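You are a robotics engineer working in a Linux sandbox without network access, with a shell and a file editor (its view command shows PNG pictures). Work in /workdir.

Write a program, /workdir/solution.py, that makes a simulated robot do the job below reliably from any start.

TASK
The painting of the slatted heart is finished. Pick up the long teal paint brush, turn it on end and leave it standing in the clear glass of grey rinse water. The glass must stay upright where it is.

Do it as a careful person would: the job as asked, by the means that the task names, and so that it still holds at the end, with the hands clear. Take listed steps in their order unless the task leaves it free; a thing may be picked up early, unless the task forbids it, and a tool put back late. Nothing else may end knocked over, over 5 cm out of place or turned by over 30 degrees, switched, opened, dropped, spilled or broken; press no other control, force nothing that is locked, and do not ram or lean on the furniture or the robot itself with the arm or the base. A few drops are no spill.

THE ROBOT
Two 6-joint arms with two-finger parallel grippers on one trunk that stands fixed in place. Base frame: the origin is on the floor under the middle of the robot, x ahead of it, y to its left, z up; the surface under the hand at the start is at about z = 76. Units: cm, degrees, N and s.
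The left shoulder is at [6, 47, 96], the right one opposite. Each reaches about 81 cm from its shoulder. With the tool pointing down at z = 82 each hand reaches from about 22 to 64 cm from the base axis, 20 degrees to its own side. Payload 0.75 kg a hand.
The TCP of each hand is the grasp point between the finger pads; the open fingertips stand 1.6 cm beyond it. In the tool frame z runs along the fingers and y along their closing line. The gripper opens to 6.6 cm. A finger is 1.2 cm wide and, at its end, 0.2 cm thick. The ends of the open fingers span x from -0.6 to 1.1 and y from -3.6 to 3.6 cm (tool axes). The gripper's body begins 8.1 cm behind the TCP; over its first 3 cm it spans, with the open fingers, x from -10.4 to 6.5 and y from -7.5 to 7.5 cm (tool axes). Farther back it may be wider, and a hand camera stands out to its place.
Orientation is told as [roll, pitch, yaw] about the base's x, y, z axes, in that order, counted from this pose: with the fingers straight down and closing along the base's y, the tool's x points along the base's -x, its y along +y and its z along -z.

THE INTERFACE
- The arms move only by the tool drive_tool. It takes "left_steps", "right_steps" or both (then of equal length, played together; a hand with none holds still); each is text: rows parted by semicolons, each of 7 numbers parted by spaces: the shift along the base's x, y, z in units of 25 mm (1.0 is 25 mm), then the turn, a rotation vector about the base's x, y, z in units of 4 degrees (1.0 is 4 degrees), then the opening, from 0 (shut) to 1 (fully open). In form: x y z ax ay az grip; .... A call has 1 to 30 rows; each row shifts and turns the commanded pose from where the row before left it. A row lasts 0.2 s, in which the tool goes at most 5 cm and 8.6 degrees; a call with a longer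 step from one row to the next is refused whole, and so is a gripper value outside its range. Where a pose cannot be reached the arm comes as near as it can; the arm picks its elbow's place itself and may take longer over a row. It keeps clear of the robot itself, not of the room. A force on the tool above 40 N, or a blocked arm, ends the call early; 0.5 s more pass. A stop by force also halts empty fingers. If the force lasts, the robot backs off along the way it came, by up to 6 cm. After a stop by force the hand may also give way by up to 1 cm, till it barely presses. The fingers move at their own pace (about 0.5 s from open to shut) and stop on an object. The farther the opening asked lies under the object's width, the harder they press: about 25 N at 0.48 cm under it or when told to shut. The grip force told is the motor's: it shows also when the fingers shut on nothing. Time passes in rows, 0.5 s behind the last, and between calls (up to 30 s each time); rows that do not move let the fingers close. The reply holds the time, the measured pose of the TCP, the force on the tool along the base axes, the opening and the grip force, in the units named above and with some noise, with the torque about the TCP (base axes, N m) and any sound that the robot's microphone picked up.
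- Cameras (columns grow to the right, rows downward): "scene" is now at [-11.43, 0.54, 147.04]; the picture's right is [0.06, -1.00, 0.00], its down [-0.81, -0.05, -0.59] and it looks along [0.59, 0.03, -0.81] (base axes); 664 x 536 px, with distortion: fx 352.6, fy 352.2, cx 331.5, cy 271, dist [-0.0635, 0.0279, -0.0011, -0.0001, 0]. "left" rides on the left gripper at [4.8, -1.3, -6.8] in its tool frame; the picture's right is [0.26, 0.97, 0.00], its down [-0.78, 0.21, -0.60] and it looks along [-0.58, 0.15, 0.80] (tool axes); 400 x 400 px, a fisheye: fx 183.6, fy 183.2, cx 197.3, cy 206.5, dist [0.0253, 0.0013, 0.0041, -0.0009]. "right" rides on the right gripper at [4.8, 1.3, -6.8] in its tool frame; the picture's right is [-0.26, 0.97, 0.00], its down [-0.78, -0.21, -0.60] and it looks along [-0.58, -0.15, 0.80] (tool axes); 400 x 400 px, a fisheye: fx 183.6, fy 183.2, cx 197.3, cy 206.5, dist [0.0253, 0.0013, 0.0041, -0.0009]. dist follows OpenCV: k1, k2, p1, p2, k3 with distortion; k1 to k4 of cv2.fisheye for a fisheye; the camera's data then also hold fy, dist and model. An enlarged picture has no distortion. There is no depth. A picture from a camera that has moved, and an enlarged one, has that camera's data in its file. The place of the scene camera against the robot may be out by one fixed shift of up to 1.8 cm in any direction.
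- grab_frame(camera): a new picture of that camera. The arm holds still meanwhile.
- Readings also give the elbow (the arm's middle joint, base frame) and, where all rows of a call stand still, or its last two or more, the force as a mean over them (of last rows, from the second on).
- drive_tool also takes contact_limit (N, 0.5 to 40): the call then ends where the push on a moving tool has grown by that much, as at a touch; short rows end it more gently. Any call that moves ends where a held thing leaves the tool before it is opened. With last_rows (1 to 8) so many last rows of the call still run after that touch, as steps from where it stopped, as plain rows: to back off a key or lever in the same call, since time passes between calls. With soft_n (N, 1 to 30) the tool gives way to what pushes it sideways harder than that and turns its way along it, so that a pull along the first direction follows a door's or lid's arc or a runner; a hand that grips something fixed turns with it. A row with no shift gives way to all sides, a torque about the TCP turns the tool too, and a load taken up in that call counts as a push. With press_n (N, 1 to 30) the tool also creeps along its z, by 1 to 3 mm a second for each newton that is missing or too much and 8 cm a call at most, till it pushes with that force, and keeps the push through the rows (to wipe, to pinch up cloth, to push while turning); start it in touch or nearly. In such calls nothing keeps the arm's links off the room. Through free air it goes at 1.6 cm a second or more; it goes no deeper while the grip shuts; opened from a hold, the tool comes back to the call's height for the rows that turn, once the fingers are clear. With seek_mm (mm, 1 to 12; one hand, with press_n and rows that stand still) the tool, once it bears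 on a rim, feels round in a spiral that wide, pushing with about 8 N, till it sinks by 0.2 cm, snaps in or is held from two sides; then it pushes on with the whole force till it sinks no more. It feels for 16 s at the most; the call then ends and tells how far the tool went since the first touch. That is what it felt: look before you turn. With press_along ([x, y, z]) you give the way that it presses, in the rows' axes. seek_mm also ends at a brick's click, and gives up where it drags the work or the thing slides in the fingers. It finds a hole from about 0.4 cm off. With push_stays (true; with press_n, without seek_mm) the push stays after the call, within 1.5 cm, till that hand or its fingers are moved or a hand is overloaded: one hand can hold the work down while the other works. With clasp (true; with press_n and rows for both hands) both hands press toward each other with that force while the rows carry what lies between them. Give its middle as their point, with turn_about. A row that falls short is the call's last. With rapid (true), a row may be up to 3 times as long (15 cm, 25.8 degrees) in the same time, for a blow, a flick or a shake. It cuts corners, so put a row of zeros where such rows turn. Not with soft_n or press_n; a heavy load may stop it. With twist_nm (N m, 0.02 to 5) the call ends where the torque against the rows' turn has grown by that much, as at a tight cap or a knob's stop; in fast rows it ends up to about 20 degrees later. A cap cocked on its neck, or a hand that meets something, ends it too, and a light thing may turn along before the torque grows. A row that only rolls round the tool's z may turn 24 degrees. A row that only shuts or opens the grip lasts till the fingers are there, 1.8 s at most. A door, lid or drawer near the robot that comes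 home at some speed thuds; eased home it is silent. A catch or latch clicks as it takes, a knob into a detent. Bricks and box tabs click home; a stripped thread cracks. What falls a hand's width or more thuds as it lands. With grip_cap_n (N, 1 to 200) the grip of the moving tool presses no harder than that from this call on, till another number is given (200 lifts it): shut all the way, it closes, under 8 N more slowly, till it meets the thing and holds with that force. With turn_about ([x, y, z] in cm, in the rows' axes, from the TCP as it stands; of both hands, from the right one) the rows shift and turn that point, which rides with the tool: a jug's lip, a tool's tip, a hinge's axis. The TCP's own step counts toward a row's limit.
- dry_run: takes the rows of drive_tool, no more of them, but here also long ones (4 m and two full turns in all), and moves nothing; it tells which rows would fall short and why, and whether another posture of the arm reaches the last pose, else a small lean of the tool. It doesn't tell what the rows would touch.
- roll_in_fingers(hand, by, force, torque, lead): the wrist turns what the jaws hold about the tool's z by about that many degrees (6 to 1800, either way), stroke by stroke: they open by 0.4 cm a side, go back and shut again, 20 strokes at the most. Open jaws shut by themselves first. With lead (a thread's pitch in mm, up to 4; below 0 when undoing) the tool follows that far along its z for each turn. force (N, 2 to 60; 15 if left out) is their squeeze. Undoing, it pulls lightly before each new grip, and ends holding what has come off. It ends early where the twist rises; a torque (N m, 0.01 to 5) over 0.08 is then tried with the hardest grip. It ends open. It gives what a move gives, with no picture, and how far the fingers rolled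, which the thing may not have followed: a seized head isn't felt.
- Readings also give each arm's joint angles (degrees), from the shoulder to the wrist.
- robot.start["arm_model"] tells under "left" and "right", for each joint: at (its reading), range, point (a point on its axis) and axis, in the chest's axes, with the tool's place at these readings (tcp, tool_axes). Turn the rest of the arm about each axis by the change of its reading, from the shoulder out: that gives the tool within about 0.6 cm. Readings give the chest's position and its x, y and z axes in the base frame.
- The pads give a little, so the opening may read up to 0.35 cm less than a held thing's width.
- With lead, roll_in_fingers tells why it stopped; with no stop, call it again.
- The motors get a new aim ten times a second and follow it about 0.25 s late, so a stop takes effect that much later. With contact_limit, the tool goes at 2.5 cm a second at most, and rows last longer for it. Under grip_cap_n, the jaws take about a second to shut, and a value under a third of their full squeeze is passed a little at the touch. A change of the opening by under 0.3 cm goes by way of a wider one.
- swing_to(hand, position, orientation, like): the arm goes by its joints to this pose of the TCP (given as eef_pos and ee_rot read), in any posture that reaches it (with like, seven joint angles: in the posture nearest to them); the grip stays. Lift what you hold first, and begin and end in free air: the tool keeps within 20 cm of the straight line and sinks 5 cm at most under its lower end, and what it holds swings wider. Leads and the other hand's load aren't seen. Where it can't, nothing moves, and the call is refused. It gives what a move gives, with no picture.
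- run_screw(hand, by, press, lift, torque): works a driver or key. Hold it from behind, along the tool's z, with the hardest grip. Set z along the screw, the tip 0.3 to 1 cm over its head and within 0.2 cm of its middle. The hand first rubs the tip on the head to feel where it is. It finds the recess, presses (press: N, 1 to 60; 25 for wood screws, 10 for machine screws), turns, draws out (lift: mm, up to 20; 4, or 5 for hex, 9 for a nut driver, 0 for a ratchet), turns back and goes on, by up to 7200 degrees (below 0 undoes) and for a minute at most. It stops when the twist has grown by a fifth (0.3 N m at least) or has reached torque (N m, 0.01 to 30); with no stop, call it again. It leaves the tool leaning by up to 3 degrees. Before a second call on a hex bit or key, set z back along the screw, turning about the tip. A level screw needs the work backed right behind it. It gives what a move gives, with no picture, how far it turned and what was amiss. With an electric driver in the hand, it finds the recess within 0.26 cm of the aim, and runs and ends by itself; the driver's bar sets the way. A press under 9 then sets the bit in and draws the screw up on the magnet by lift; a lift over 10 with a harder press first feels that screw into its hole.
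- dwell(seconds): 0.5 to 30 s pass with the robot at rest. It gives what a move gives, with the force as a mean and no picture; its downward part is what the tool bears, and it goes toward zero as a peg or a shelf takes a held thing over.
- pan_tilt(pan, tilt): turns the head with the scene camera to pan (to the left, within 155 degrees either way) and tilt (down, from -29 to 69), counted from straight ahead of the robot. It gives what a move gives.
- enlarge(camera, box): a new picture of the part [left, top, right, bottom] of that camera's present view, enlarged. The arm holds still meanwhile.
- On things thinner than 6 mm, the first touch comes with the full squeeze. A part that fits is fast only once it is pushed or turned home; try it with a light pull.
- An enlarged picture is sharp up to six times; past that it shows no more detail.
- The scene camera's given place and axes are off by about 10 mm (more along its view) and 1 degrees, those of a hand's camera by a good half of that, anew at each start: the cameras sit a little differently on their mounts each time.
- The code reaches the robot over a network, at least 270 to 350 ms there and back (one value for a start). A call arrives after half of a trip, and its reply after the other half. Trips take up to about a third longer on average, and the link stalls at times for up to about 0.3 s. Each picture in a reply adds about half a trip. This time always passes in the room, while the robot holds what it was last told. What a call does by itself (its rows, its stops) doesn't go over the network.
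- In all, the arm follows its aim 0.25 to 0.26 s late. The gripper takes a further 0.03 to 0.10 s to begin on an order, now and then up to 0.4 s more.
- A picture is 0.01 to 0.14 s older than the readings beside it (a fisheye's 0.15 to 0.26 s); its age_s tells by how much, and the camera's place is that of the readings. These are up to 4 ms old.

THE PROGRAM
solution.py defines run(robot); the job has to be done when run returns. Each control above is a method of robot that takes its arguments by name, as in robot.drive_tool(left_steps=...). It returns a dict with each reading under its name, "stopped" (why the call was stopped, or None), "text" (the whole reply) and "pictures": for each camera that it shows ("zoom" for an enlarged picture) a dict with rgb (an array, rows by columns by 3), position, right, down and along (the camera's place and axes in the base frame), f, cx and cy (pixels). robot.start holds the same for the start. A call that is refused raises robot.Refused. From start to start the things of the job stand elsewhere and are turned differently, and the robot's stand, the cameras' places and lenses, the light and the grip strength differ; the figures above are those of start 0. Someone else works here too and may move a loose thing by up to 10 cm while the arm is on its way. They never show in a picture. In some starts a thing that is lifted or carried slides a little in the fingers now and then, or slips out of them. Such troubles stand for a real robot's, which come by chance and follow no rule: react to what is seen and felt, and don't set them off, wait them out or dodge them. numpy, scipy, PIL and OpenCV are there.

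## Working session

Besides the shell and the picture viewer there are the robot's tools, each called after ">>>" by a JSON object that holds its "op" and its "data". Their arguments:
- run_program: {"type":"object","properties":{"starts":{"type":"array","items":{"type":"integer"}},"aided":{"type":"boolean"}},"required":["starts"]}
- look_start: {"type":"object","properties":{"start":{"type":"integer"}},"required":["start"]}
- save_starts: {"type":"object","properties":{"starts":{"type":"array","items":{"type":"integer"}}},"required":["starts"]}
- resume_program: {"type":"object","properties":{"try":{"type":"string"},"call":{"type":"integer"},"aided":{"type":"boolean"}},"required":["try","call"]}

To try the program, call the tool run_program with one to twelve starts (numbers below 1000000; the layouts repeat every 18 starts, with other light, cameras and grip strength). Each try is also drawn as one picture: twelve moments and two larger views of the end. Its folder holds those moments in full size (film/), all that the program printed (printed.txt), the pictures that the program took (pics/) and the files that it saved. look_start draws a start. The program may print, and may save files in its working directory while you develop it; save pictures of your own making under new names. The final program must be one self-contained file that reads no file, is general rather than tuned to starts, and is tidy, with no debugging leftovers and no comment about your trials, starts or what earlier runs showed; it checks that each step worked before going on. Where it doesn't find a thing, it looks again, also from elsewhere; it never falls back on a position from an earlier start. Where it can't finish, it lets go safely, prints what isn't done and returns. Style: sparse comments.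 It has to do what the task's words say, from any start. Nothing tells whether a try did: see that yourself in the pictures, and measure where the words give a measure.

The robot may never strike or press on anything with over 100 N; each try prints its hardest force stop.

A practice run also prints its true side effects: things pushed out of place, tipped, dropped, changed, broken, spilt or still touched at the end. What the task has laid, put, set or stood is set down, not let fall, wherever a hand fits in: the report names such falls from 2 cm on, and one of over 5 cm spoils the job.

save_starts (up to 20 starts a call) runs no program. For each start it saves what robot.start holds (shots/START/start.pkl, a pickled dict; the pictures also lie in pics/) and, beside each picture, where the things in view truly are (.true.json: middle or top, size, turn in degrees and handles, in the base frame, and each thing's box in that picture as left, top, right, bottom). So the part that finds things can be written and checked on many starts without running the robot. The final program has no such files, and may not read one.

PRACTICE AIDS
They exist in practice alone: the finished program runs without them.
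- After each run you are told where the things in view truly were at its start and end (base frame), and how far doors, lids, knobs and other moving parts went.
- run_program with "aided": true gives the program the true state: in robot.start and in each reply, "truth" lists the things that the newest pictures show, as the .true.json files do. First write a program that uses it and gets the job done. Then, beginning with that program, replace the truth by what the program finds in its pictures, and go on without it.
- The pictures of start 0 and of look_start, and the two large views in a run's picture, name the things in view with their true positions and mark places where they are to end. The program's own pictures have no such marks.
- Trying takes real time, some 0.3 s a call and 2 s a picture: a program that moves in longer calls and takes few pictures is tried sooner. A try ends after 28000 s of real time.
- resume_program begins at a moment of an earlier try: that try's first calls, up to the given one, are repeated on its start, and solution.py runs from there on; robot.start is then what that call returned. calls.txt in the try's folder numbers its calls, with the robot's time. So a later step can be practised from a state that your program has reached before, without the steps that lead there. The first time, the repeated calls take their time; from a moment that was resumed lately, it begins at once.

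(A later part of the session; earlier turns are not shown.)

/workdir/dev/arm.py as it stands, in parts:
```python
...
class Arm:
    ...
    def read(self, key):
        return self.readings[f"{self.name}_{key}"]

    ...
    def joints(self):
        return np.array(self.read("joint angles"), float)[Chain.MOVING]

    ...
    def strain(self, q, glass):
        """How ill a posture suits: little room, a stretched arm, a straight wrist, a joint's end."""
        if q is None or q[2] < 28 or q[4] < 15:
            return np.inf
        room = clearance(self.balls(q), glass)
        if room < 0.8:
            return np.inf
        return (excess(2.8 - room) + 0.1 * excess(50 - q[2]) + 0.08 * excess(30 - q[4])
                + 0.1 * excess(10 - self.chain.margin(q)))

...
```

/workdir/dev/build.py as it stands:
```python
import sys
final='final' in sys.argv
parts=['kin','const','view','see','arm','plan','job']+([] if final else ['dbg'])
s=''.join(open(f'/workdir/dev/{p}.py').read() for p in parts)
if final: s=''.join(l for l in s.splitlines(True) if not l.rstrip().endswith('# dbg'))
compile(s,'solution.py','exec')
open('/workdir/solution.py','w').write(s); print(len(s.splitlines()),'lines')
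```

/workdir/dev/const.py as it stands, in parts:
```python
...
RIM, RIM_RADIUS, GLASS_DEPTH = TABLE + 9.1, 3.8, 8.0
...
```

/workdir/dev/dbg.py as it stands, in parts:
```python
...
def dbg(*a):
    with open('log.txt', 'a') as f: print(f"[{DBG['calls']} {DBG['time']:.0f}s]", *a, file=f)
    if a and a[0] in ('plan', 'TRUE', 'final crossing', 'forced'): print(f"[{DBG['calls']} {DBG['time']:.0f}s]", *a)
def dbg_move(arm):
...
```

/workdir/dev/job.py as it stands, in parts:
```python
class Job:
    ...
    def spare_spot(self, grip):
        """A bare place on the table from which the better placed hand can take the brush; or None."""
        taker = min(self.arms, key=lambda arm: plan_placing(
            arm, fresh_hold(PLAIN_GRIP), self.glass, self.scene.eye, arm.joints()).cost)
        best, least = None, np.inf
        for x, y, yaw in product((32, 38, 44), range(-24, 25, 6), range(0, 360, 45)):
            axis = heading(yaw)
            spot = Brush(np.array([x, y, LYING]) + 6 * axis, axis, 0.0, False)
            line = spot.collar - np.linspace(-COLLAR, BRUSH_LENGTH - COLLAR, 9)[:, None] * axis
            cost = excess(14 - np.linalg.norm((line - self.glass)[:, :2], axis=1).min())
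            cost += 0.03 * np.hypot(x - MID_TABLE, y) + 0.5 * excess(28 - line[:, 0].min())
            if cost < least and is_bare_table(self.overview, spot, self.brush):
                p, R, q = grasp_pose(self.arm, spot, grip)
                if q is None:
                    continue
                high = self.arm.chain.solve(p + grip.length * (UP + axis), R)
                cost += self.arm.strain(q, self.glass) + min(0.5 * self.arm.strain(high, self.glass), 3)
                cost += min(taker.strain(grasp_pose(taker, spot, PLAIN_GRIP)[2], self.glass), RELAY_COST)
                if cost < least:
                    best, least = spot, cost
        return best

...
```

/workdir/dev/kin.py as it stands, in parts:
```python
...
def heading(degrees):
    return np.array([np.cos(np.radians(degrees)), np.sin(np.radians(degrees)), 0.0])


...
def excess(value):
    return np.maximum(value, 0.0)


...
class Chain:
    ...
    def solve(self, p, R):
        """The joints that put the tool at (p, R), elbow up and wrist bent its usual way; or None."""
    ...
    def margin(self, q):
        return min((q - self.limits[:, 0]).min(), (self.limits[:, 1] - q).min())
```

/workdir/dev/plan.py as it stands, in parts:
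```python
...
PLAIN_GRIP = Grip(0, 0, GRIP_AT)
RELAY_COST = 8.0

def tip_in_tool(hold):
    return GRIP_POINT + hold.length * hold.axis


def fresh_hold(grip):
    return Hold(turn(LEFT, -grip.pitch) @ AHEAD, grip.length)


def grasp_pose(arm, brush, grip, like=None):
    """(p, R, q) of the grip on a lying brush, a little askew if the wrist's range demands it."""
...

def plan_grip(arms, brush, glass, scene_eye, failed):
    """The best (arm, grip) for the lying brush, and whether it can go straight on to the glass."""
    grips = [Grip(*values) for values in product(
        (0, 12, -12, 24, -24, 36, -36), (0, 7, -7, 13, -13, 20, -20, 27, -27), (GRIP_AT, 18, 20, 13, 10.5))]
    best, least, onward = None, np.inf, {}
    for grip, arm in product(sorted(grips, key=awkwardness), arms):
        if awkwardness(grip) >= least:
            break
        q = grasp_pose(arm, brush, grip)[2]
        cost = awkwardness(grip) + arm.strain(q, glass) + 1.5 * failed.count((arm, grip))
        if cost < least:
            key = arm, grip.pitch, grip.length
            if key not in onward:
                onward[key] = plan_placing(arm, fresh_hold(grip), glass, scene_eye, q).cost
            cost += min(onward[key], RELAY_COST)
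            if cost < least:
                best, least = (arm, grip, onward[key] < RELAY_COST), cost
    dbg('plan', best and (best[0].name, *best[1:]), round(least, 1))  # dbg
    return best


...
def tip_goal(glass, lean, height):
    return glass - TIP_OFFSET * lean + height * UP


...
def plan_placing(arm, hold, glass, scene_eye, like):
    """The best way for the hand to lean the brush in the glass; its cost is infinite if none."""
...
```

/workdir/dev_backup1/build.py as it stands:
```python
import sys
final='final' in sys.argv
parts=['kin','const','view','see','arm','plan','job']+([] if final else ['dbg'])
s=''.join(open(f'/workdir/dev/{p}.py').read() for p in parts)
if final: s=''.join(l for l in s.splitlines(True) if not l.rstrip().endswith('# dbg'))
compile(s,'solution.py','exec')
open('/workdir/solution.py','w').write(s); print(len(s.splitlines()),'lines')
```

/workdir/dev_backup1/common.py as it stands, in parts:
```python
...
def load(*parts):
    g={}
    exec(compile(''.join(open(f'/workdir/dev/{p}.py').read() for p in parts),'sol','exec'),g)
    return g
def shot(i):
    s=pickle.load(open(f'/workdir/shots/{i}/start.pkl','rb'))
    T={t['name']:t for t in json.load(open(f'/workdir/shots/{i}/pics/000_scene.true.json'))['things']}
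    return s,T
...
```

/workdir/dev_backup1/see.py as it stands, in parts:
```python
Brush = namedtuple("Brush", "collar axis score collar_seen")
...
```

```bash
cd /workdir; sed -n '22,200p' runs/027_start35/log.txt | cut -c1-230
```

```text
[19 34s]    mv right [ 29.55 -19.59  77.57] lag [-0.49  0.09  1.16] [-1. -1.  0.] F [-4.3, 1.3, 12.1] w 0.56 26.7 [49, 24, 118, 1, 39, 160] 
[20 36s]    mv right [ 29.22 -20.52  80.95] lag [-0.82 -0.84 -0.46] [-3.  1.  0.] F [-3.7, -1.9, -9.3] w 0.55 25.9 [49, 19, 117, 0, 46, 160] 
[21 39s]    mv right [ 29.98 -19.67 107.49] lag [-0.06  0.01 -0.61] [-3.  1.  0.] F [-2.6, -1.5, -9.5] w 0.55 25.6 [49, 2, 84, 0, 96, 160] 
[21 39s] order [4.0, -3.5]
[21 39s] travel left rise 0 room [5.0, 5.0, 5.0, 5.0, 5.0] [[31, 41, 105], [30, 42, 104], [28, 43, 103], [27, 44, 103], [25, 45, 102]] [ -40.51  -30.18  140.51   45.98   91.08 -117.23]
[22 45s]    mv left [ 25.25  44.71 101.86] lag [0.01 0.18 0.24] [-1.  1. -1.] F [10.1, 7.9, 1.3] w 6.59 0.1 [-40, -29, 139, 46, 92, -117] 
[22 45s] travel right rise 0 room [5.0, 5.0, 5.0, 5.0, 5.0] [[35, -12, 108], [38, -3, 108], [40, 5, 108], [39, 14, 108], [37, 21, 107]] [  70.78   50.77   50.69 -133.94   28.8   155.69]
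[23 52s]    mv right [ 37.05  21.27 106.99] lag [-0.15 -0.16 -0.49] [-0.  0.  1.] F [-11.2, -25.2, 0.8] w 0.55 25.8 [71, 50, 53, -136, 29, 158] 
[25 54s]    mv right [ 37.21  21.53 105.63] lag [-0.16 -0.06 -0.33] [-1.  0.  1.] F [-7.0, -16.9, 2.7] w 0.55 26.0 [70, 52, 52, -139, 30, 161] 
[26 54s]   sight scene f 1380 rim [ 1.02  0.33 -0.66] [-0.  0.] (18.4, True)
[27 54s]   sight left f 314 rim [-0.96  3.81 -0.36] [-0.04 -0.03] (18.0, True)
[27 54s]   fit cost 0.6 n 2
[27 54s] measure tip [-2.44 -0.69  3.32] axis [-0.19  0.31 -0.93] hold [ 1.   -0.01 -0.02] 18.44 G [37.   28.94 85.31] centre err [-0.23  0.28 -0.14] foot [88.2, 111.2] glass [35.5, 29.5, 80.6] 0
[28 58s]    mv right [ 39.13  22.59 105.92] lag [-0.18 -0.1  -0.48] [-1. -0.  1.] F [-13.3, -27.0, 3.0] w 0.55 26.0 [69, 58, 41, -136, 27, 157] 
[29 58s]   sight scene f 1405 rim [-0.83 -1.01 -0.88] [-0.  0.] (17.7, True)
[30 58s]   sight left f 312 rim [-2.8   2.47 -0.57] [-0.04 -0.03] (16.2, True)
[30 58s]   fit cost 0.3 n 2
[30 58s] measure tip [-0.57  1.03  3.99] axis [-0.18  0.35 -0.92] hold [ 1.   -0.01 -0.01] 18.51 G [37.16 28.95 85.13] centre err [-0.33  0.27 -0.12] foot [88.8, 111.6] glass [35.5, 29.5, 80.6] 0
[31 61s]    mv right [ 39.13  22.68 104.11] lag [-0.23  0.05  0.2 ] [ 0. -0.  1.] F [3.9, 7.8, 4.9] w 0.55 26.4 [69, 59, 42, -140, 29, 162] 
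[32 62s]    mv right [ 39.2   22.5  103.43] lag [-0.2   0.03  0.2 ] [ 0. -0.  1.] F [2.3, 5.1, 4.9] w 0.55 26.0 [69, 59, 43, -141, 30, 164] 
[33 62s]   sight scene f 1506 rim [-1.01 -1.04 -0.67] [-0.  0.] (18.1, True)
[34 62s]   sight left f 329 rim [-2.93  2.46 -0.4 ] [-0.04 -0.03] (16.4, True)
[34 62s]   fit cost 0.2 n 2
[34 62s] measure tip [-0.49  1.04  1.41] axis [-0.18  0.35 -0.92] hold [ 1.   -0.01 -0.02] 18.64 G [37.06 29.02 85.16] centre err [-0.31  0.3  -0.03] foot [86.1, 108.8] glass [35.5, 29.5, 80.6] 0
[35 67s]    mv right [39.22 22.31 99.51] lag [-0.14 -0.09  0.19] [-0. -0.  1.] F [3.6, 7.5, 4.2] w 0.55 25.8 [69, 62, 45, -146, 33, 169] 
[36 67s]   sight scene f 1657 rim [-0.89 -1.1  -0.72] [-0. -0.] (18.9, True)
[37 67s]   sight left f 364 rim [-2.82  2.39 -0.45] [-0.04 -0.03] (16.9, True)
[37 67s]   fit cost 0.0 n 2
[37 67s] measure tip [-0.43  0.83 -2.49] axis [-0.19  0.35 -0.92] hold [ 1.   -0.01 -0.02] 18.67 G [36.96 29.03 85.12] centre err [-0.21  0.31 -0.03] foot [82.2, 105.0] glass [35.5, 29.5, 80.6] 0
[38 71s]    mv right [39.17 21.97 96.65] lag [ 0.04 -0.2   0.2 ] [ 0. -0.  1.] F [3.7, 8.7, 3.8] w 0.55 25.6 [69, 64, 47, -148, 36, 172] 
[39 72s]    mv right [39.1  22.05 96.34] lag [ 0.13 -0.3  -0.08] [-0. -1.  1.] F [-2.3, -5.3, 3.4] w 0.55 26.1 [69, 64, 47, -148, 36, 172] 
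[40 73s]    mv right [38.99 22.2  96.  ] lag [ 0.08 -0.33 -0.64] [-0. -0.  1.] F [-9.6, -21.4, 4.7] w 0.55 26.7 [69, 64, 47, -148, 35, 172] 
[41 73s]   sight scene f 1735 rim [-0.91 -1.18 -0.53] [-0.  0.] (17.1, True)
[42 73s]   sight left f 372 rim [-2.69  2.36 -0.45] [-0.04 -0.02] (15.3, True)
[42 73s]   fit cost 0.1 n 2
[42 73s] measure tip [-0.97  0.18 -6.13] axis [-0.2   0.33 -0.92] hold [ 1.   -0.01 -0.02] 18.66 G [36.96 29.07 85.09] centre err [-0.16  0.18 -0.09] foot [78.7, 101.5] glass [35.5, 29.5, 80.6] 0
[43 77s]    mv right [38.94 22.69 96.55] lag [-0.24 -0.17 -0.87] [-1.  0.  1.] F [-12.2, -25.6, 3.4] w 0.55 25.7 [69, 64, 45, -147, 32, 171] 
[44 78s]    mv right [39.33 22.7  96.79] lag [-0.23 -0.16 -0.79] [-1.  0.  1.] F [-7.0, -13.8, 2.1] w 0.55 25.6 [69, 64, 44, -147, 31, 171] 
[45 79s]    mv right [39.36 22.73 96.77] lag [-0.21 -0.18 -0.73] [-0.  0.  1.] F [-12.4, -28.1, 4.0] w 0.55 25.5 [69, 64, 44, -147, 31, 170] 
[46 79s]   sight scene f 1756 rim [-0.91 -1.2  -0.53] [-0.  0.] (18.5, True)
[47 79s]   sight left f 378 rim [-2.66  2.31 -0.46] [-0.04 -0.02] (16.6, True)
[47 79s]   fit cost 0.1 n 2
[47 79s] measure tip [-0.88  0.42 -5.31] axis [-0.22  0.31 -0.93] hold [ 1.   -0.01 -0.01] 18.57 G [36.98 29.03 85.06] centre err [-0.2   0.22 -0.14] foot [79.5, 102.4] glass [35.5, 29.5, 80.6] 0
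[48 83s]    mv right [39.29 22.49 95.12] lag [-0.23 -0.06 -0.4 ] [-0. -0.  1.] F [3.9, 12.5, 1.7] w 0.55 25.9 [68, 64, 46, -150, 31, 173] 
[49 84s]    mv right [39.42 22.47 94.71] lag [-0.22 -0.12 -0.38] [-0. -0.  1.] F [4.0, 8.1, -0.7] w 0.55 26.1 [68, 64, 46, -150, 30, 173] 
[50 85s]    mv right [39.57 22.47 94.64] lag [-0.1  -0.26 -0.35] [ 0. -0.  1.] F [-8.8, -17.6, 4.9] w 0.55 25.4 [68, 65, 46, -150, 29, 174] 
[51 85s]   sight scene f 1716 rim [-0.89 -1.19 -0.45] [-0.  0.] (12.7, True)
[52 85s]   sight left f 358 rim [-2.69  2.37 -0.42] [-0.04 -0.02] (12.6, True)
[52 85s]   fit cost 0.2 n 2
[52 85s] measure tip [-1.41 -0.55 -7.69] axis [-0.25  0.27 -0.93] hold [ 1.   -0.01 -0.01] 18.64 G [36.98 29.09 85.14] centre err [-0.28  0.2  -0.09] foot [77.2, 100.0] glass [35.5, 29.5, 80.6] 0
[53 89s]    mv right [40.   22.66 94.6 ] lag [-0.04 -0.35 -0.8 ] [0. 0. 1.] F [-5.8, -11.1, 1.4] w 0.56 26.4 [67, 65, 45, -150, 26, 174] 
[54 90s]    mv right [39.96 23.03 94.75] lag [-0.11 -0.28 -0.99] [-0.  0.  1.] F [-12.0, -21.0, 4.6] w 0.55 26.0 [67, 65, 43, -148, 23, 172] 
[55 91s]    mv right [40.07 23.19 94.77] lag [-0.14 -0.22 -1.08] [-0.  0.  1.] F [-10.5, -18.6, 1.7] w 0.55 25.7 [67, 65, 43, -148, 21, 171] 
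[56 91s]   sight scene f 1696 rim [-0.86 -1.21 -0.6 ] [-0.  0.] (12.6, True)
[57 91s]   sight left f 353 rim [-2.68  2.32 -0.51] [-0.04 -0.02] (12.3, True)
[57 91s]   fit cost 0.2 n 2
[57 91s] measure tip [-1.46 -0.61 -7.73] axis [-0.28  0.23 -0.93] hold [ 1.   -0.01  0.03] 18.68 G [37.05 29.22 85.12] centre err [-0.24  0.19 -0.1 ] foot [77.2, 100.1] glass [35.5, 29.5, 80.6] 0
[58 95s]    mv right [40.3  23.35 94.83] lag [-0.23 -0.22 -1.43] [-1.  1.  1.] F [-12.9, -19.3, 2.7] w 0.55 26.2 [66, 65, 41, -148, 18, 171] 
[59 97s]    mv right [40.38 23.51 95.05] lag [-0.3  -0.19 -1.49] [-1.  0.  1.] F [-12.7, -16.9, 3.8] w 0.55 26.3 [66, 65, 40, -148, 16, 170] 
[60 98s]    mv right [40.53 23.56 94.99] lag [-0.24 -0.19 -1.58] [-1.  1.  1.] F [-13.5, -17.5, 2.2] w 0.55 25.7 [66, 65, 40, -148, 14, 171] 
[61 98s]   sight scene f 1696 rim [-0.94 -1.34 -0.58] [-0.  0.] (13.1, True)
[62 98s]   sight left f 354 rim [-2.75  2.21 -0.5 ] [-0.04 -0.02] (12.7, True)
[62 98s]   fit cost 0.3 n 2
[62 98s] measure tip [-1.56 -1.13 -7.53] axis [-0.3   0.19 -0.93] hold [ 1.   -0.01  0.04] 18.63 G [37.08 29.24 85.08] centre err [-0.22  0.13 -0.17] foot [77.4, 100.4] glass [35.5, 29.5, 80.6] 0
[63 105s]    mv right [ 40.52  23.69 107.17] lag [ 0.09  0.69 -3.92] [-3.  1.  1.] F [-0.3, 9.7, -8.8] w 0.55 26.0 [66, 60, 26, -46, 10, 66] 
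[63 105s] order [4.0, 4.0]
[63 105s] travel left rise 0 room [5.0, 5.0, 5.0, 5.0, 5.0] [[24, 45, 102], [23, 46, 102], [21, 46, 103], [20, 47, 103], [19, 47, 104]] [ -69.97  -44.31  142.73   38.95  108.04 -119.7 ]
[64 108s]    mv left [ 18.87  47.48 103.96] lag [0.03 0.16 0.43] [-1.  0. -0.] F [6.8, 8.5, 3.6] w 6.59 0.0 [-70, -43, 142, 39, 109, -119] 
[64 108s] travel right rise 0 room [5.0, 5.0, 5.0, 5.0, 5.0] [[40, 23, 110], [40, 23, 110], [40, 23, 109], [39, 23, 109], [39, 23, 108]] [  69.47   56.78   36.69 -118.41   21.9   139.61]
[65 111s]    mv right [ 39.39  23.19 105.41] lag [ 0.23  0.37 -2.66] [-2.  1.  1.] F [11.8, 20.7, -5.7] w 0.55 26.7 [69, 58, 37, -121, 21, 143] 
[67 113s]    mv right [ 39.3   22.97 105.29] lag [ 0.35  0.52 -3.44] [-3.  1.  1.] F [15.5, 27.2, -7.5] w 0.55 26.5 [69, 58, 39, -126, 23, 147] 
[68 114s]    mv right [ 39.1   22.84 106.13] lag [ 0.28  0.54 -3.38] [-2.  0.  1.] F [15.0, 28.1, -7.6] w 0.55 26.1 [69, 58, 39, -127, 24, 149] 
[69 114s]   sight scene f 1419 rim [-0.91 -1.32 -0.63] [-0.  0.] (17.3, True)
[70 114s]   sight left f 418 rim [-3.4   2.14 -0.37] [-0.03 -0.03] (15.1, True)
[70 114s]   fit cost 0.2 n 2
[70 114s] measure tip [-0.65  1.38  4.35] axis [-0.17  0.36 -0.92] hold [ 1.   -0.01  0.05] 18.46 G [37.42 29.07 85.01] centre err [-0.33  0.28 -0.09] foot [89.1, 111.9] glass [35.5, 29.5, 80.6] 0
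[71 118s]    mv right [ 38.8   22.37 103.74] lag [-0.16  0.49 -2.92] [-2.  1.  1.] F [12.9, 28.1, -3.8] w 0.55 26.1 [69, 57, 45, -136, 27, 158] 
[72 119s]    mv right [ 39.27  22.18 103.85] lag [-0.12  0.24 -2.35] [-2.  0.  1.] F [-3.6, -7.2, -1.5] w 0.55 26.1 [69, 57, 45, -137, 27, 159] 
[73 121s]    mv right [ 39.29  22.18 104.23] lag [-0.07 -0.01 -1.4 ] [-1.  0.  1.] F [-8.4, -20.1, 1.6] w 0.55 25.5 [69, 57, 45, -137, 27, 160] 
[74 121s]   sight scene f 1477 rim [-1.24 -1.14 -0.59] [-0.  0.] (18.2, True)
[75 121s]   sight left f 443 rim [-3.7   2.36 -0.28] [-0.03 -0.03] (15.5, True)
[75 121s]   fit cost 0.2 n 2
[75 121s] measure tip [-0.29  0.94  2.45] axis [-0.17  0.37 -0.91] hold [ 1.   -0.01  0.05] 18.46 G [37.28 29.05 85.1 ] centre err [-0.39  0.2  -0.04] foot [87.2, 109.8] glass [35.5, 29.5, 80.6] 0
[76 124s]    mv right [ 39.23  22.13 104.7 ] lag [ 0.1  -0.1   0.02] [-0. -0.  1.] F [1.5, 1.5, 4.8] w 0.55 26.5 [69, 57, 45, -138, 28, 161] 
[77 126s]    mv right [ 39.07  22.22 103.52] lag [ 0.1  -0.1   0.26] [-0. -0.  1.] F [4.9, 7.6, 5.2] w 0.55 26.0 [69, 58, 45, -140, 29, 163] 
[78 126s]   sight scene f 1506 rim [-1.11 -1.12 -0.68] [-0.  0.] (18.6, True)
[79 126s]   sight left f 452 rim [-3.56  2.4  -0.35] [-0.03 -0.03] (15.7, True)
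[79 126s]   fit cost 0.1 n 2
[79 126s] measure tip [-0.36  1.37  1.81] axis [-0.16  0.39 -0.91] hold [ 1.   -0.01  0.05] 18.54 G [37.26 29.09 85.14] centre err [-0.35  0.27  0.03] foot [86.4, 109.0] glass [35.5, 29.5, 80.6] 0
[80 130s]    mv right [38.94 21.85 99.18] lag [ 0.13 -0.06  0.23] [-0. -0.  1.] F [4.3, 7.6, 4.7] w 0.55 25.8 [69, 60, 48, -145, 34, 170] 
[81 130s]   sight scene f 1677 rim [-1.08 -1.15 -0.72] [-0. -0.] (19.2, True)
[82 130s]   sight left f 500 rim [-3.56  2.4  -0.36] [-0.03 -0.03] (17.1, True)
[82 130s]   fit cost 0.0 n 2
[82 130s] measure tip [-0.42  0.99 -2.57] axis [-0.16  0.39 -0.91] hold [ 1.   -0.01  0.04] 18.59 G [37.14 29.12 85.13] centre err [-0.29  0.29  0.05] foot [82.0, 104.6] glass [35.5, 29.5, 80.6] 0
[83 134s]    mv right [38.85 21.72 96.04] lag [ 0.13 -0.21  0.02] [-0. -0.  1.] F [-4.0, -10.8, 5.5] w 0.55 26.2 [69, 63, 49, -148, 37, 172] 
[84 134s]   sight scene f 1757 rim [-1.11 -1.3  -0.48] [-0.  0.] (16.8, True)
[85 134s]   sight left f 514 rim [-3.29  2.24 -0.48] [-0.03 -0.03] (15.0, True)
[85 134s]   fit cost 0.1 n 2
[85 134s] measure tip [-0.52  0.7  -5.99] axis [-0.16  0.39 -0.91] hold [ 1.   -0.02  0.04] 18.76 G [37.13 29.19 85.18] centre err [-0.29  0.2   0.07] foot [78.6, 101.2] glass [35.5, 29.5, 80.6] 0
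[86 138s]    mv right [38.65 21.63 94.76] lag [ 0.1  -0.22  0.21] [ 0. -0.  1.] F [4.5, 8.3, 2.5] w 0.55 26.3 [69, 64, 50, -148, 37, 173] 
[87 139s]    mv right [38.69 21.61 94.32] lag [ 0.07 -0.27  0.03] [ 0. -0.  1.] F [2.0, 2.7, 2.5] w 0.55 26.3 [69, 64, 50, -147, 37, 172] 
[88 140s]    mv right [38.76 21.6  94.3 ] lag [ 0.06 -0.41 -0.1 ] [ 0. -1.  1.] F [-8.4, -17.8, 6.3] w 0.55 26.3 [69, 64, 50, -148, 37, 173] 
[89 140s]   sight scene f 1696 rim [-1.03 -1.32 -0.61] [-0.  0.] (13.1, True)
[90 140s]   sight left f 489 rim [-3.28  2.22 -0.51] [-0.03 -0.03] (12.7, True)
[90 140s]   fit cost 0.0 n 2
[90 140s] measure tip [-0.8   0.4  -7.61] axis [-0.17  0.37 -0.91] hold [ 1.   -0.01  0.05] 18.68 G [37.13 29.14 85.06] centre err [-0.24  0.23 -0.02] foot [77.1, 99.7] glass [35.5, 29.5, 80.6] 0
[91 145s]    mv right [38.76 21.64 94.28] lag [ 0.06 -0.37 -0.12] [ 0. -0.  1.] F [4.9, 10.9, -2.4] w 1.34 0.0 [69, 64, 50, -148, 37, 173] 
[92 147s]    mv right [38.75 21.63 94.25] lag [ 0.05 -0.38 -0.15] [ 0. -0.  1.] F [3.5, 11.5, -3.5] w 2.35 0.0 [69, 64, 50, -148, 37, 173] 
[93 149s]    mv right [38.74 21.62 94.2 ] lag [ 0.04 -0.39 -0.2 ] [ 0. -0.  1.] F [4.9, 12.0, -2.1] w 3.93 0.0 [69, 64, 50, -148, 37, 173] 
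[94 150s]    mv right [38.75 21.59 94.15] lag [ 0.05 -0.42 -0.25] [ 0. -0.  1.] F [5.3, 12.3, -2.4] w 6.55 0.1 [69, 64, 50, -148, 37, 173] 
[95 150s] TRUE open centre [ 0.9 -4.5] lean 31.6 tip at -1.7 [77.0, 97.6] tilt 112 yaw 107.0 [35.5, 29.5, 80.6] 0
[96 153s]    mv right [39.15 21.44 94.01] lag [-0.29 -0.12 -0.04] [ 0. -0.  1.] F [-2.6, -4.8, 3.6] w 6.55 0.0 [69, 64, 50, -148, 36, 173] 
[97 156s]    mv right [31.85 12.93 94.69] lag [ 0.12 -0.15 -2.13] [-2.  0.  1.] F [6.2, 19.4, -8.2] w 6.55 0.0 [75, 43, 89, -143, 52, 172] 
[98 158s]    mv right [ 31.8   13.31 107.28] lag [ 0.07  0.23 -2.72] [-3.  0.  1.] F [-0.4, -3.4, -9.2] w 6.55 0.1 [75, 30, 85, -131, 39, 154] 
[99 158s] TRUE back centre [ 0.9 -4.5] lean 31.6 tip at -1.7 [77.0, 97.6] tilt 112 yaw 107.0 [35.5, 29.5, 80.6] 0
[100 158s]   sight scene f 1716 rim [-1.   -1.24 -0.56] [-0.  0.] (9.6, True)
[101 158s]   sight left f 497 rim [-3.26  2.26 -0.43] [-0.03 -0.03] (12.2, False)
[101 158s] final crossing [ 0.27 -2.73] lean 34.6
```

View /workdir/runs/027_start35/film.png

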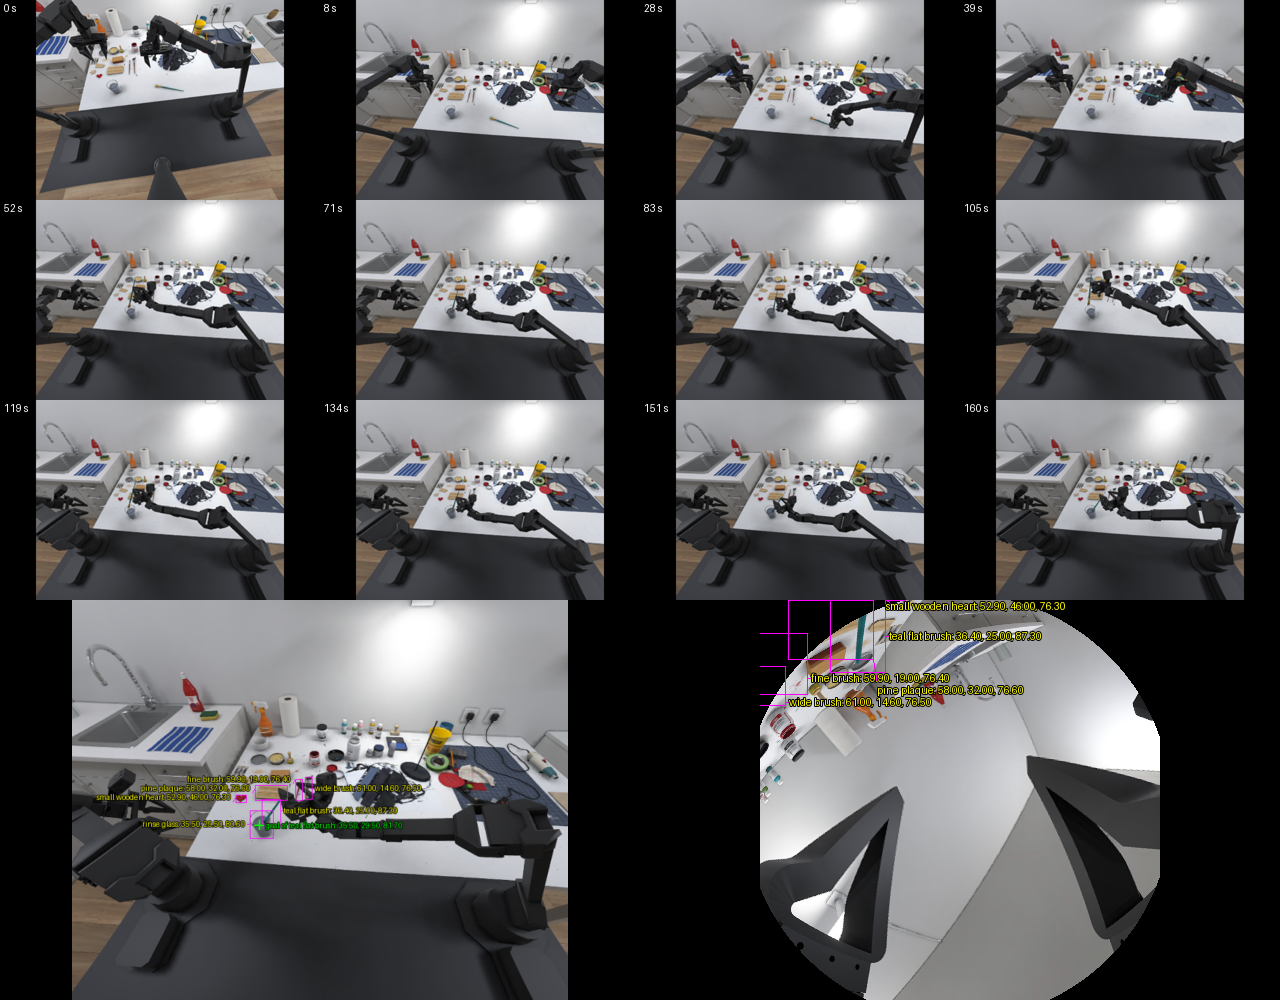

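```bash
cd /workdir/dev; cat common.py; cat /tmp/t4.py; python3 - <<'E'
import pickle
s=pickle.load(open('/workdir/shots/0/start.pkl','rb'))
print(s['arm_model']['right']['range'])
E
```

```text
import json,pickle,glob,time,sys
from PIL import Image
def load(*parts):
    g={}
    exec(compile(''.join(open(f'/workdir/dev/{p}.py').read() for p in parts),'sol','exec'),g)
    return g
def shot(i):
    s=pickle.load(open(f'/workdir/shots/{i}/start.pkl','rb'))
    T={t['name']:t for t in json.load(open(f'/workdir/shots/{i}/pics/000_scene.true.json'))['things']}
    return s,T
def runpic(path):
    import numpy as np
    p=json.load(open(path[:-4]+'.json')); p['rgb']=np.array(Image.open(path).convert('RGB')); return p
import sys; sys.path.insert(0,'dev')
from common import *
import numpy as np
from multiprocessing import Pool
g=load('kin','const','view','see','arm','plan'); LOG=[]; g['dbg']=lambda *a:LOG.append(a); globals().update(g)
np.set_printoptions(precision=1,suppress=True,linewidth=200)
I=lambda q:np.round(q).astype(int).tolist()
def one(a):
    i,k=a
    s,T=shot(i); A=[Arm(None,s,h) for h in('left','right')]
    B=np.array(T['teal flat brush']['centre']);yaw=T['teal flat brush']['yaw'];G=np.array(T['rinse glass']['centre']);G[2]=RIM
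    r=np.random.default_rng(i*1000+k)
    while k:
        B2=B+r.uniform(3,10)*heading(r.uniform(0,360)); y2=yaw+r.uniform(-15,15)
        line=B2+np.linspace(-12,12,25)[:,None]*heading(y2)
        if np.linalg.norm((line-G)[:,:2],axis=1).min()>4 and line[:,0].min()>21: B,yaw=B2,y2;break
    u=heading(yaw)
    b=Brush(B+5.95*u,u,0,True); eye=np.array([-11,0.7,148.]); t=time.time()
    plan_grip(A,b,G,eye,[])
    return i,k,B[:2].round(1).tolist(),round(yaw),LOG[-1][1:],round(time.time()-t,1)
if __name__=='__main__':
    with Pool(4) as P: R=P.map(one,[(i,k) for i in range(18) for k in range(int(sys.argv[1]))])
    for r in R:
        if r[1]==0 or r[4][1]>5: print(r)
    print(len(R),max(r[-1] for r in R))
[[-175.0, 175.0], [-104.0, 70.0], [0.0, 0.0], [2.0, 178.0], [-175.0, 175.0], [-105.0, 126.0], [-175.0, 175.0]]
```

```bash
cd /workdir; cat > /tmp/t7.py <<'E'
import sys; sys.path.insert(0,'dev')
from common import *
import numpy as np
from multiprocessing import Pool
g=load('kin','const','view','see','arm','plan'); LOG=[]; g['dbg']=lambda *a:LOG.append(a); globals().update(g)
np.set_printoptions(precision=1,suppress=True,linewidth=200)
I=lambda q:None if q is None else np.round(q).astype(int).tolist()
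def one(a):
    i,dx,dy=a
    s,T=shot(i); A=[Arm(None,s,h) for h in('left','right')]
    B=np.array(T['teal flat brush']['centre']);yaw=T['teal flat brush']['yaw'];G=np.array(T['rinse glass']['centre'])+[dx,dy,0];G[2]=RIM
    u=heading(yaw)
    b=Brush(B+5.95*u,u,0,True); eye=np.array([-11,0.7,148.]); t=time.time()
    arm,grip,direct=plan_grip(A,b,G,eye,[])
    q=grasp_pose(arm,b,grip)[2]
    h=fresh_hold(grip)
    P=plan_placing(arm,h,G,eye,q)
    low=None if P.R is None else arm.chain.solve(tip_goal(G,P.lean,-8)-P.R@tip_in_tool(h),P.R)
    return i,(dx,dy),arm.name,tuple(grip),bool(direct),float(LOG[-1][2]),'grip',I(q),'hover',I(P.hover),'low',I(low),round(float(P.cost),1)
if __name__=='__main__':
    with Pool(4) as P: R=P.map(one,[(i,0,0) for i in range(18)]+[(17,x,y) for x in(-2,2) for y in (-2,2)])
    for r in R: print(*r)
E
OMP_NUM_THREADS=1 python3 /tmp/t7.py
```

```text
0 (0, 0) right (0, 0, 15.5) True 1.9 grip [23, 41, 85, 0, 55, 111] hover [48, 51, 48, 108, 27, -88] low [48, 64, 51, 131, 35, -114] 1.9
1 (0, 0) right (0, 0, 15.5) True 1.1 grip [44, 41, 84, 0, 55, 85] hover [48, 39, 71, 124, 33, -106] low [48, 53, 74, 140, 44, -126] 1.1
2 (0, 0) right (0, 0, 15.5) True 0.7 grip [43, 35, 95, 0, 50, -141] hover [49, 37, 75, 126, 34, -109] low [49, 51, 77, 141, 46, -128] 0.7
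3 (0, 0) right (0, 0, 15.5) True 0.8 grip [44, 36, 94, 0, 50, -20] hover [43, 42, 65, 106, 49, -90] low [43, 56, 67, 118, 55, -109] 0.8
4 (0, 0) right (0, 0, 15.5) True 0.8 grip [57, 39, 88, 0, 53, -48] hover [57, 43, 63, 120, 30, -100] low [57, 57, 65, 137, 41, -122] 0.8
5 (0, 0) right (0, 0, 15.5) True 0.6 grip [57, 35, 96, 0, 49, -97] hover [43, 35, 78, 110, 51, -97] low [43, 50, 80, 121, 59, -116] 0.6
6 (0, 0) right (0, 0, 15.5) True 1.4 grip [50, 30, 105, 0, 45, 165] hover [51, 24, 97, 133, 41, -119] low [51, 41, 99, 145, 56, -136] 1.4
7 (0, 0) right (0, 0, 15.5) True 0.9 grip [53, 35, 95, 0, 49, -21] hover [46, 41, 67, 122, 32, -104] low [46, 55, 70, 139, 42, -124] 0.9
8 (0, 0) right (0, 0, 15.5) True 0.7 grip [58, 39, 87, 0, 53, -54] hover [40, 41, 66, 106, 49, -91] low [40, 55, 69, 118, 55, -110] 0.7
9 (0, 0) left (0, 0, 15.5) True 0.9 grip [55, 33, 99, 0, 48, -154] hover [-1, 5, 127, 134, 52, -125] low [-1, 29, 129, 144, 72, -144] 0.9
10 (0, 0) right (0, 0, 15.5) True 1.2 grip [39, 48, 70, 0, 62, 118] hover [43, 42, 65, 98, 66, -86] low [43, 56, 67, 104, 70, -103] 1.2
11 (0, 0) right (0, 0, 15.5) True 0.8 grip [55, 30, 106, 0, 44, -41] hover [47, 34, 81, 129, 36, -112] low [47, 49, 83, 142, 48, -130] 0.8
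12 (0, 0) right (0, 0, 15.5) True 1.2 grip [40, 42, 82, 0, 56, 130] hover [43, 45, 60, 104, 48, -87] low [43, 58, 63, 116, 53, -107] 1.2
13 (0, 0) right (0, 0, 15.5) True 0.8 grip [44, 21, 122, 0, 36, -164] hover [48, 29, 89, 131, 39, -115] low [48, 45, 91, 144, 52, -133] 0.8
14 (0, 0) right (-12, 7, 15.5) True 4.0 grip [41, 60, 48, 5, 59, -51] hover [37, 35, 94, 142, 69, -127] low [37, 55, 90, 144, 81, -136] 2.3
15 (0, 0) right (0, 0, 15.5) True 1.3 grip [46, 36, 94, 0, 50, 127] hover [45, 38, 73, 125, 33, -108] low [45, 52, 76, 141, 45, -127] 1.3
16 (0, 0) right (0, 0, 15.5) True 1.2 grip [43, 36, 94, 0, 50, 93] hover [54, 29, 89, 112, 54, -102] low [54, 45, 91, 122, 63, -121] 1.2
17 (0, 0) right (0, 0, 20) True 5.3 grip [49, 22, 122, 0, 37, 159] hover [70, 54, 40, -124, 24, 144] low [70, 66, 45, -145, 36, 168] 3.5
17 (-2, -2) right (0, 0, 18) True 3.9 grip [50, 24, 117, 0, 39, 160] hover [72, 49, 54, -136, 30, 158] low [72, 62, 56, -149, 42, 174] 2.9
17 (-2, 2) right (12, 0, 20) True 6.8 grip [46, 18, 131, 14, 21, 143] hover [74, 51, 46, -122, 24, 136] low [74, 62, 52, -144, 36, 161] 3.4
17 (2, -2) right (0, 0, 18) True 4.2 grip [50, 24, 117, 0, 39, 160] hover [69, 53, 46, -131, 27, 152] low [69, 66, 48, -146, 39, 170] 3.2
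17 (2, 2) right (0, 0, 15.5) False 8.0 grip [51, 27, 112, 0, 42, 161] hover None low None inf
```

```bash
cd /workdir/dev; python3 - <<'E'
s=open('arm.py').read()
s=s.replace("if q is None or q[2] < 28 or q[4] < 15:","if q is None or q[2] < 28 or q[4] < 15 or self.chain.margin(q) < 7:")
s=s.replace("+ 0.1 * excess(10 - self.chain.margin(q)))","+ 0.1 * excess(15 - self.chain.margin(q)))")
open('arm.py','w').write(s)
s=open('plan.py').read()
s=s.replace("RELAY_COST = 8.0","RELAY_COST = 5.0")
open('plan.py','w').write(s)
s=open('dbg.py').read()
s=s.replace("if a and a[0] in ('plan', 'TRUE', 'final crossing', 'forced'):","if a and (a[0] in ('forced',) or a[0] == 'plan' and a[2] > 2.5):")
open('dbg.py','w').write(s)
E
python3 build.py; cd ..; OMP_NUM_THREADS=1 python3 /tmp/t7.py | cut -c1-60 | tail -9;  OMP_NUM_THREADS=1 python3 /tmp/t4.py 13 | tail -40
```

```text
1205 lines
13 (0, 0) right (0, 0, 15.5) True 1.2 grip [44, 21, 122, 0, 
14 (0, 0) right (-12, 7, 15.5) True 4.4 grip [41, 60, 48, 5,
15 (0, 0) right (0, 0, 15.5) True 1.3 grip [46, 36, 94, 0, 5
16 (0, 0) right (0, 0, 15.5) True 1.2 grip [43, 36, 94, 0, 5
17 (0, 0) right (0, 0, 15.5) False 5.1 grip [51, 27, 112, 0,
17 (-2, -2) right (0, 0, 15.5) False 5.1 grip [51, 27, 112, 
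17 (-2, 2) right (0, 0, 15.5) False 5.1 grip [51, 27, 112, 0
17 (2, -2) right (0, 0, 15.5) False 5.1 grip [51, 27, 112, 0
17 (2, 2) right (0, 0, 15.5) False 5.1 grip [51, 27, 112, 0,
(0, 0, [50.6, -24.2], 92, (('right', Grip(pitch=0, roll=0, length=15.5), np.True_), np.float64(2.6)), 10.0)
(1, 0, [38.0, -10.4], 139, (('right', Grip(pitch=0, roll=0, length=15.5), np.True_), np.float64(1.1)), 1.7)
(2, 0, [42.7, -15.9], 4, (('right', Grip(pitch=0, roll=0, length=15.5), np.True_), np.float64(0.7)), 0.3)
(3, 0, [37.0, -18.7], -116, (('right', Grip(pitch=0, roll=0, length=15.5), np.True_), np.float64(0.8)), 1.7)
(4, 0, [32.5, -10.7], -75, (('right', Grip(pitch=0, roll=0, length=15.5), np.True_), np.float64(0.9)), 1.0)
(5, 0, [33.8, -11.1], -26, (('right', Grip(pitch=0, roll=0, length=15.5), np.True_), np.float64(0.6)), 0.3)
(6, 0, [34.5, -11.9], 57, (('right', Grip(pitch=0, roll=0, length=15.5), np.True_), np.float64(1.9)), 2.9)
(7, 0, [32.0, -14.9], -106, (('right', Grip(pitch=0, roll=0, length=15.5), np.True_), np.float64(0.9)), 1.3)
(8, 0, [32.9, -10.3], -68, (('right', Grip(pitch=0, roll=0, length=15.5), np.True_), np.float64(0.7)), 1.6)
(9, 0, [34.3, 9.3], -29, (('left', Grip(pitch=0, roll=0, length=15.5), np.True_), np.float64(0.9)), 1.1)
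(10, 0, [46.2, -10.1], 101, (('right', Grip(pitch=0, roll=0, length=15.5), np.True_), np.float64(1.3)), 1.4)
(11, 0, [30.1, -17.4], -84, (('right', Grip(pitch=0, roll=0, length=15.5), np.True_), np.float64(0.8)), 0.7)
(12, 0, [44.1, -11.5], 90, (('right', Grip(pitch=0, roll=0, length=15.5), np.True_), np.float64(1.3)), 1.2)
(13, 0, [33.9, -21.0], 36, (('right', Grip(pitch=0, roll=0, length=15.5), np.True_), np.float64(1.2)), 0.4)
(14, 0, [52.0, -8.8], -91, (('right', Grip(pitch=-12, roll=7, length=15.5), np.True_), np.float64(4.4)), 4.7)
(14, 3, [56.5, -9.8], -103, (('right', Grip(pitch=-12, roll=13, length=13), np.True_), np.float64(7.2)), 7.0)
(14, 6, [57.1, -0.4], -97, (('left', Grip(pitch=36, roll=13, length=15.5), np.True_), np.float64(5.4)), 2.6)
(14, 7, [58.0, -7.5], -89, (('right', Grip(pitch=-36, roll=7, length=15.5), False), np.float64(9.4)), 6.2)
(14, 8, [57.8, -3.2], -98, (('left', Grip(pitch=36, roll=13, length=20), np.True_), np.float64(7.1)), 2.5)
(14, 10, [52.0, -1.3], -76, (('left', Grip(pitch=36, roll=0, length=20), np.True_), np.float64(5.8)), 2.4)
(14, 11, [47.7, -7.1], -88, (('right', Grip(pitch=-12, roll=0, length=15.5), np.True_), np.float64(5.5)), 4.6)
(14, 12, [58.7, -10.3], -92, (('right', Grip(pitch=-24, roll=13, length=15.5), False), np.float64(8.9)), 6.1)
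(15, 0, [37.0, -10.8], 99, (('right', Grip(pitch=0, roll=0, length=15.5), np.True_), np.float64(1.3)), 1.4)
(16, 0, [36.4, -12.9], 130, (('right', Grip(pitch=0, roll=0, length=15.5), np.True_), np.float64(1.2)), 1.9)
(17, 0, [31.7, -13.2], 70, (('right', Grip(pitch=0, roll=0, length=15.5), False), np.float64(5.1)), 4.8)
(17, 3, [30.1, -7.9], 75, (('right', Grip(pitch=0, roll=0, length=15.5), False), np.float64(5.1)), 6.0)
(17, 6, [29.8, -15.6], 62, (('right', Grip(pitch=0, roll=0, length=15.5), False), np.float64(5.6)), 4.6)
(17, 7, [27.7, -13.1], 83, (('right', Grip(pitch=0, roll=0, length=15.5), False), np.float64(5.6)), 5.6)
(17, 10, [26.2, -8.5], 70, (('left', Grip(pitch=-12, roll=0, length=13), np.True_), np.float64(6.7)), 5.1)
(17, 12, [26.9, -8.4], 78, (('right', Grip(pitch=0, roll=7, length=15.5), False), np.float64(6.3)), 4.3)
234 10.0
```

```bash
cd /workdir/dev; python3 - <<'E'
s=open('plan.py').read()
s=s.replace("RELAY_COST = 5.0","RELAY_COST = 4.0")
s=s.replace('''def plan_grip(''','''def plain_placing_costs(arms, glass, scene_eye):
    return [plan_placing(arm, fresh_hold(PLAIN_GRIP), glass, scene_eye, arm.joints()).cost for arm in arms]


def plan_grip(''')
s=s.replace('''    best, least, onward = None, np.inf, {}
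''','''    relay = RELAY_COST + min(plain_placing_costs(arms, glass, scene_eye))
    best, least, onward = None, np.inf, {}
''')
s=s.replace("cost += min(onward[key], RELAY_COST)","cost += min(onward[key], relay)").replace("onward[key] < RELAY_COST), cost","onward[key] <= relay), cost")
open('plan.py','w').write(s)
s=open('job.py').read()
s=s.replace('''        taker = min(self.arms, key=lambda arm: plan_placing(
            arm, fresh_hold(PLAIN_GRIP), self.glass, self.scene.eye, arm.joints()).cost)
''','''        taker = self.arms[np.argmin(plain_placing_costs(self.arms, self.glass, self.scene.eye))]
''')
s=s.replace("PLAIN_GRIP)[2], self.glass), RELAY_COST)","PLAIN_GRIP)[2], self.glass), 8)")
open('job.py','w').write(s)
E
python3 build.py; cd ..; OMP_NUM_THREADS=1 python3 /tmp/t7.py | cut -c1-60 | tail -9
```

```text
1209 lines
13 (0, 0) right (0, 0, 15.5) True 1.2 grip [44, 21, 122, 0, 
14 (0, 0) right (-12, 7, 15.5) True 4.4 grip [41, 60, 48, 5,
15 (0, 0) right (0, 0, 15.5) True 1.3 grip [46, 36, 94, 0, 5
16 (0, 0) right (0, 0, 15.5) True 1.2 grip [43, 36, 94, 0, 5
17 (0, 0) right (0, 0, 15.5) False 5.5 grip [51, 27, 112, 0,
17 (-2, -2) right (12, 0, 18) True 5.4 grip [47, 20, 127, 12
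17 (-2, 2) right (0, 0, 15.5) False 5.5 grip [51, 27, 112, 0
17 (2, -2) right (0, 0, 15.5) False 5.5 grip [51, 27, 112, 0
17 (2, 2) right (0, 0, 15.5) False 5.5 grip [51, 27, 112, 0,
```

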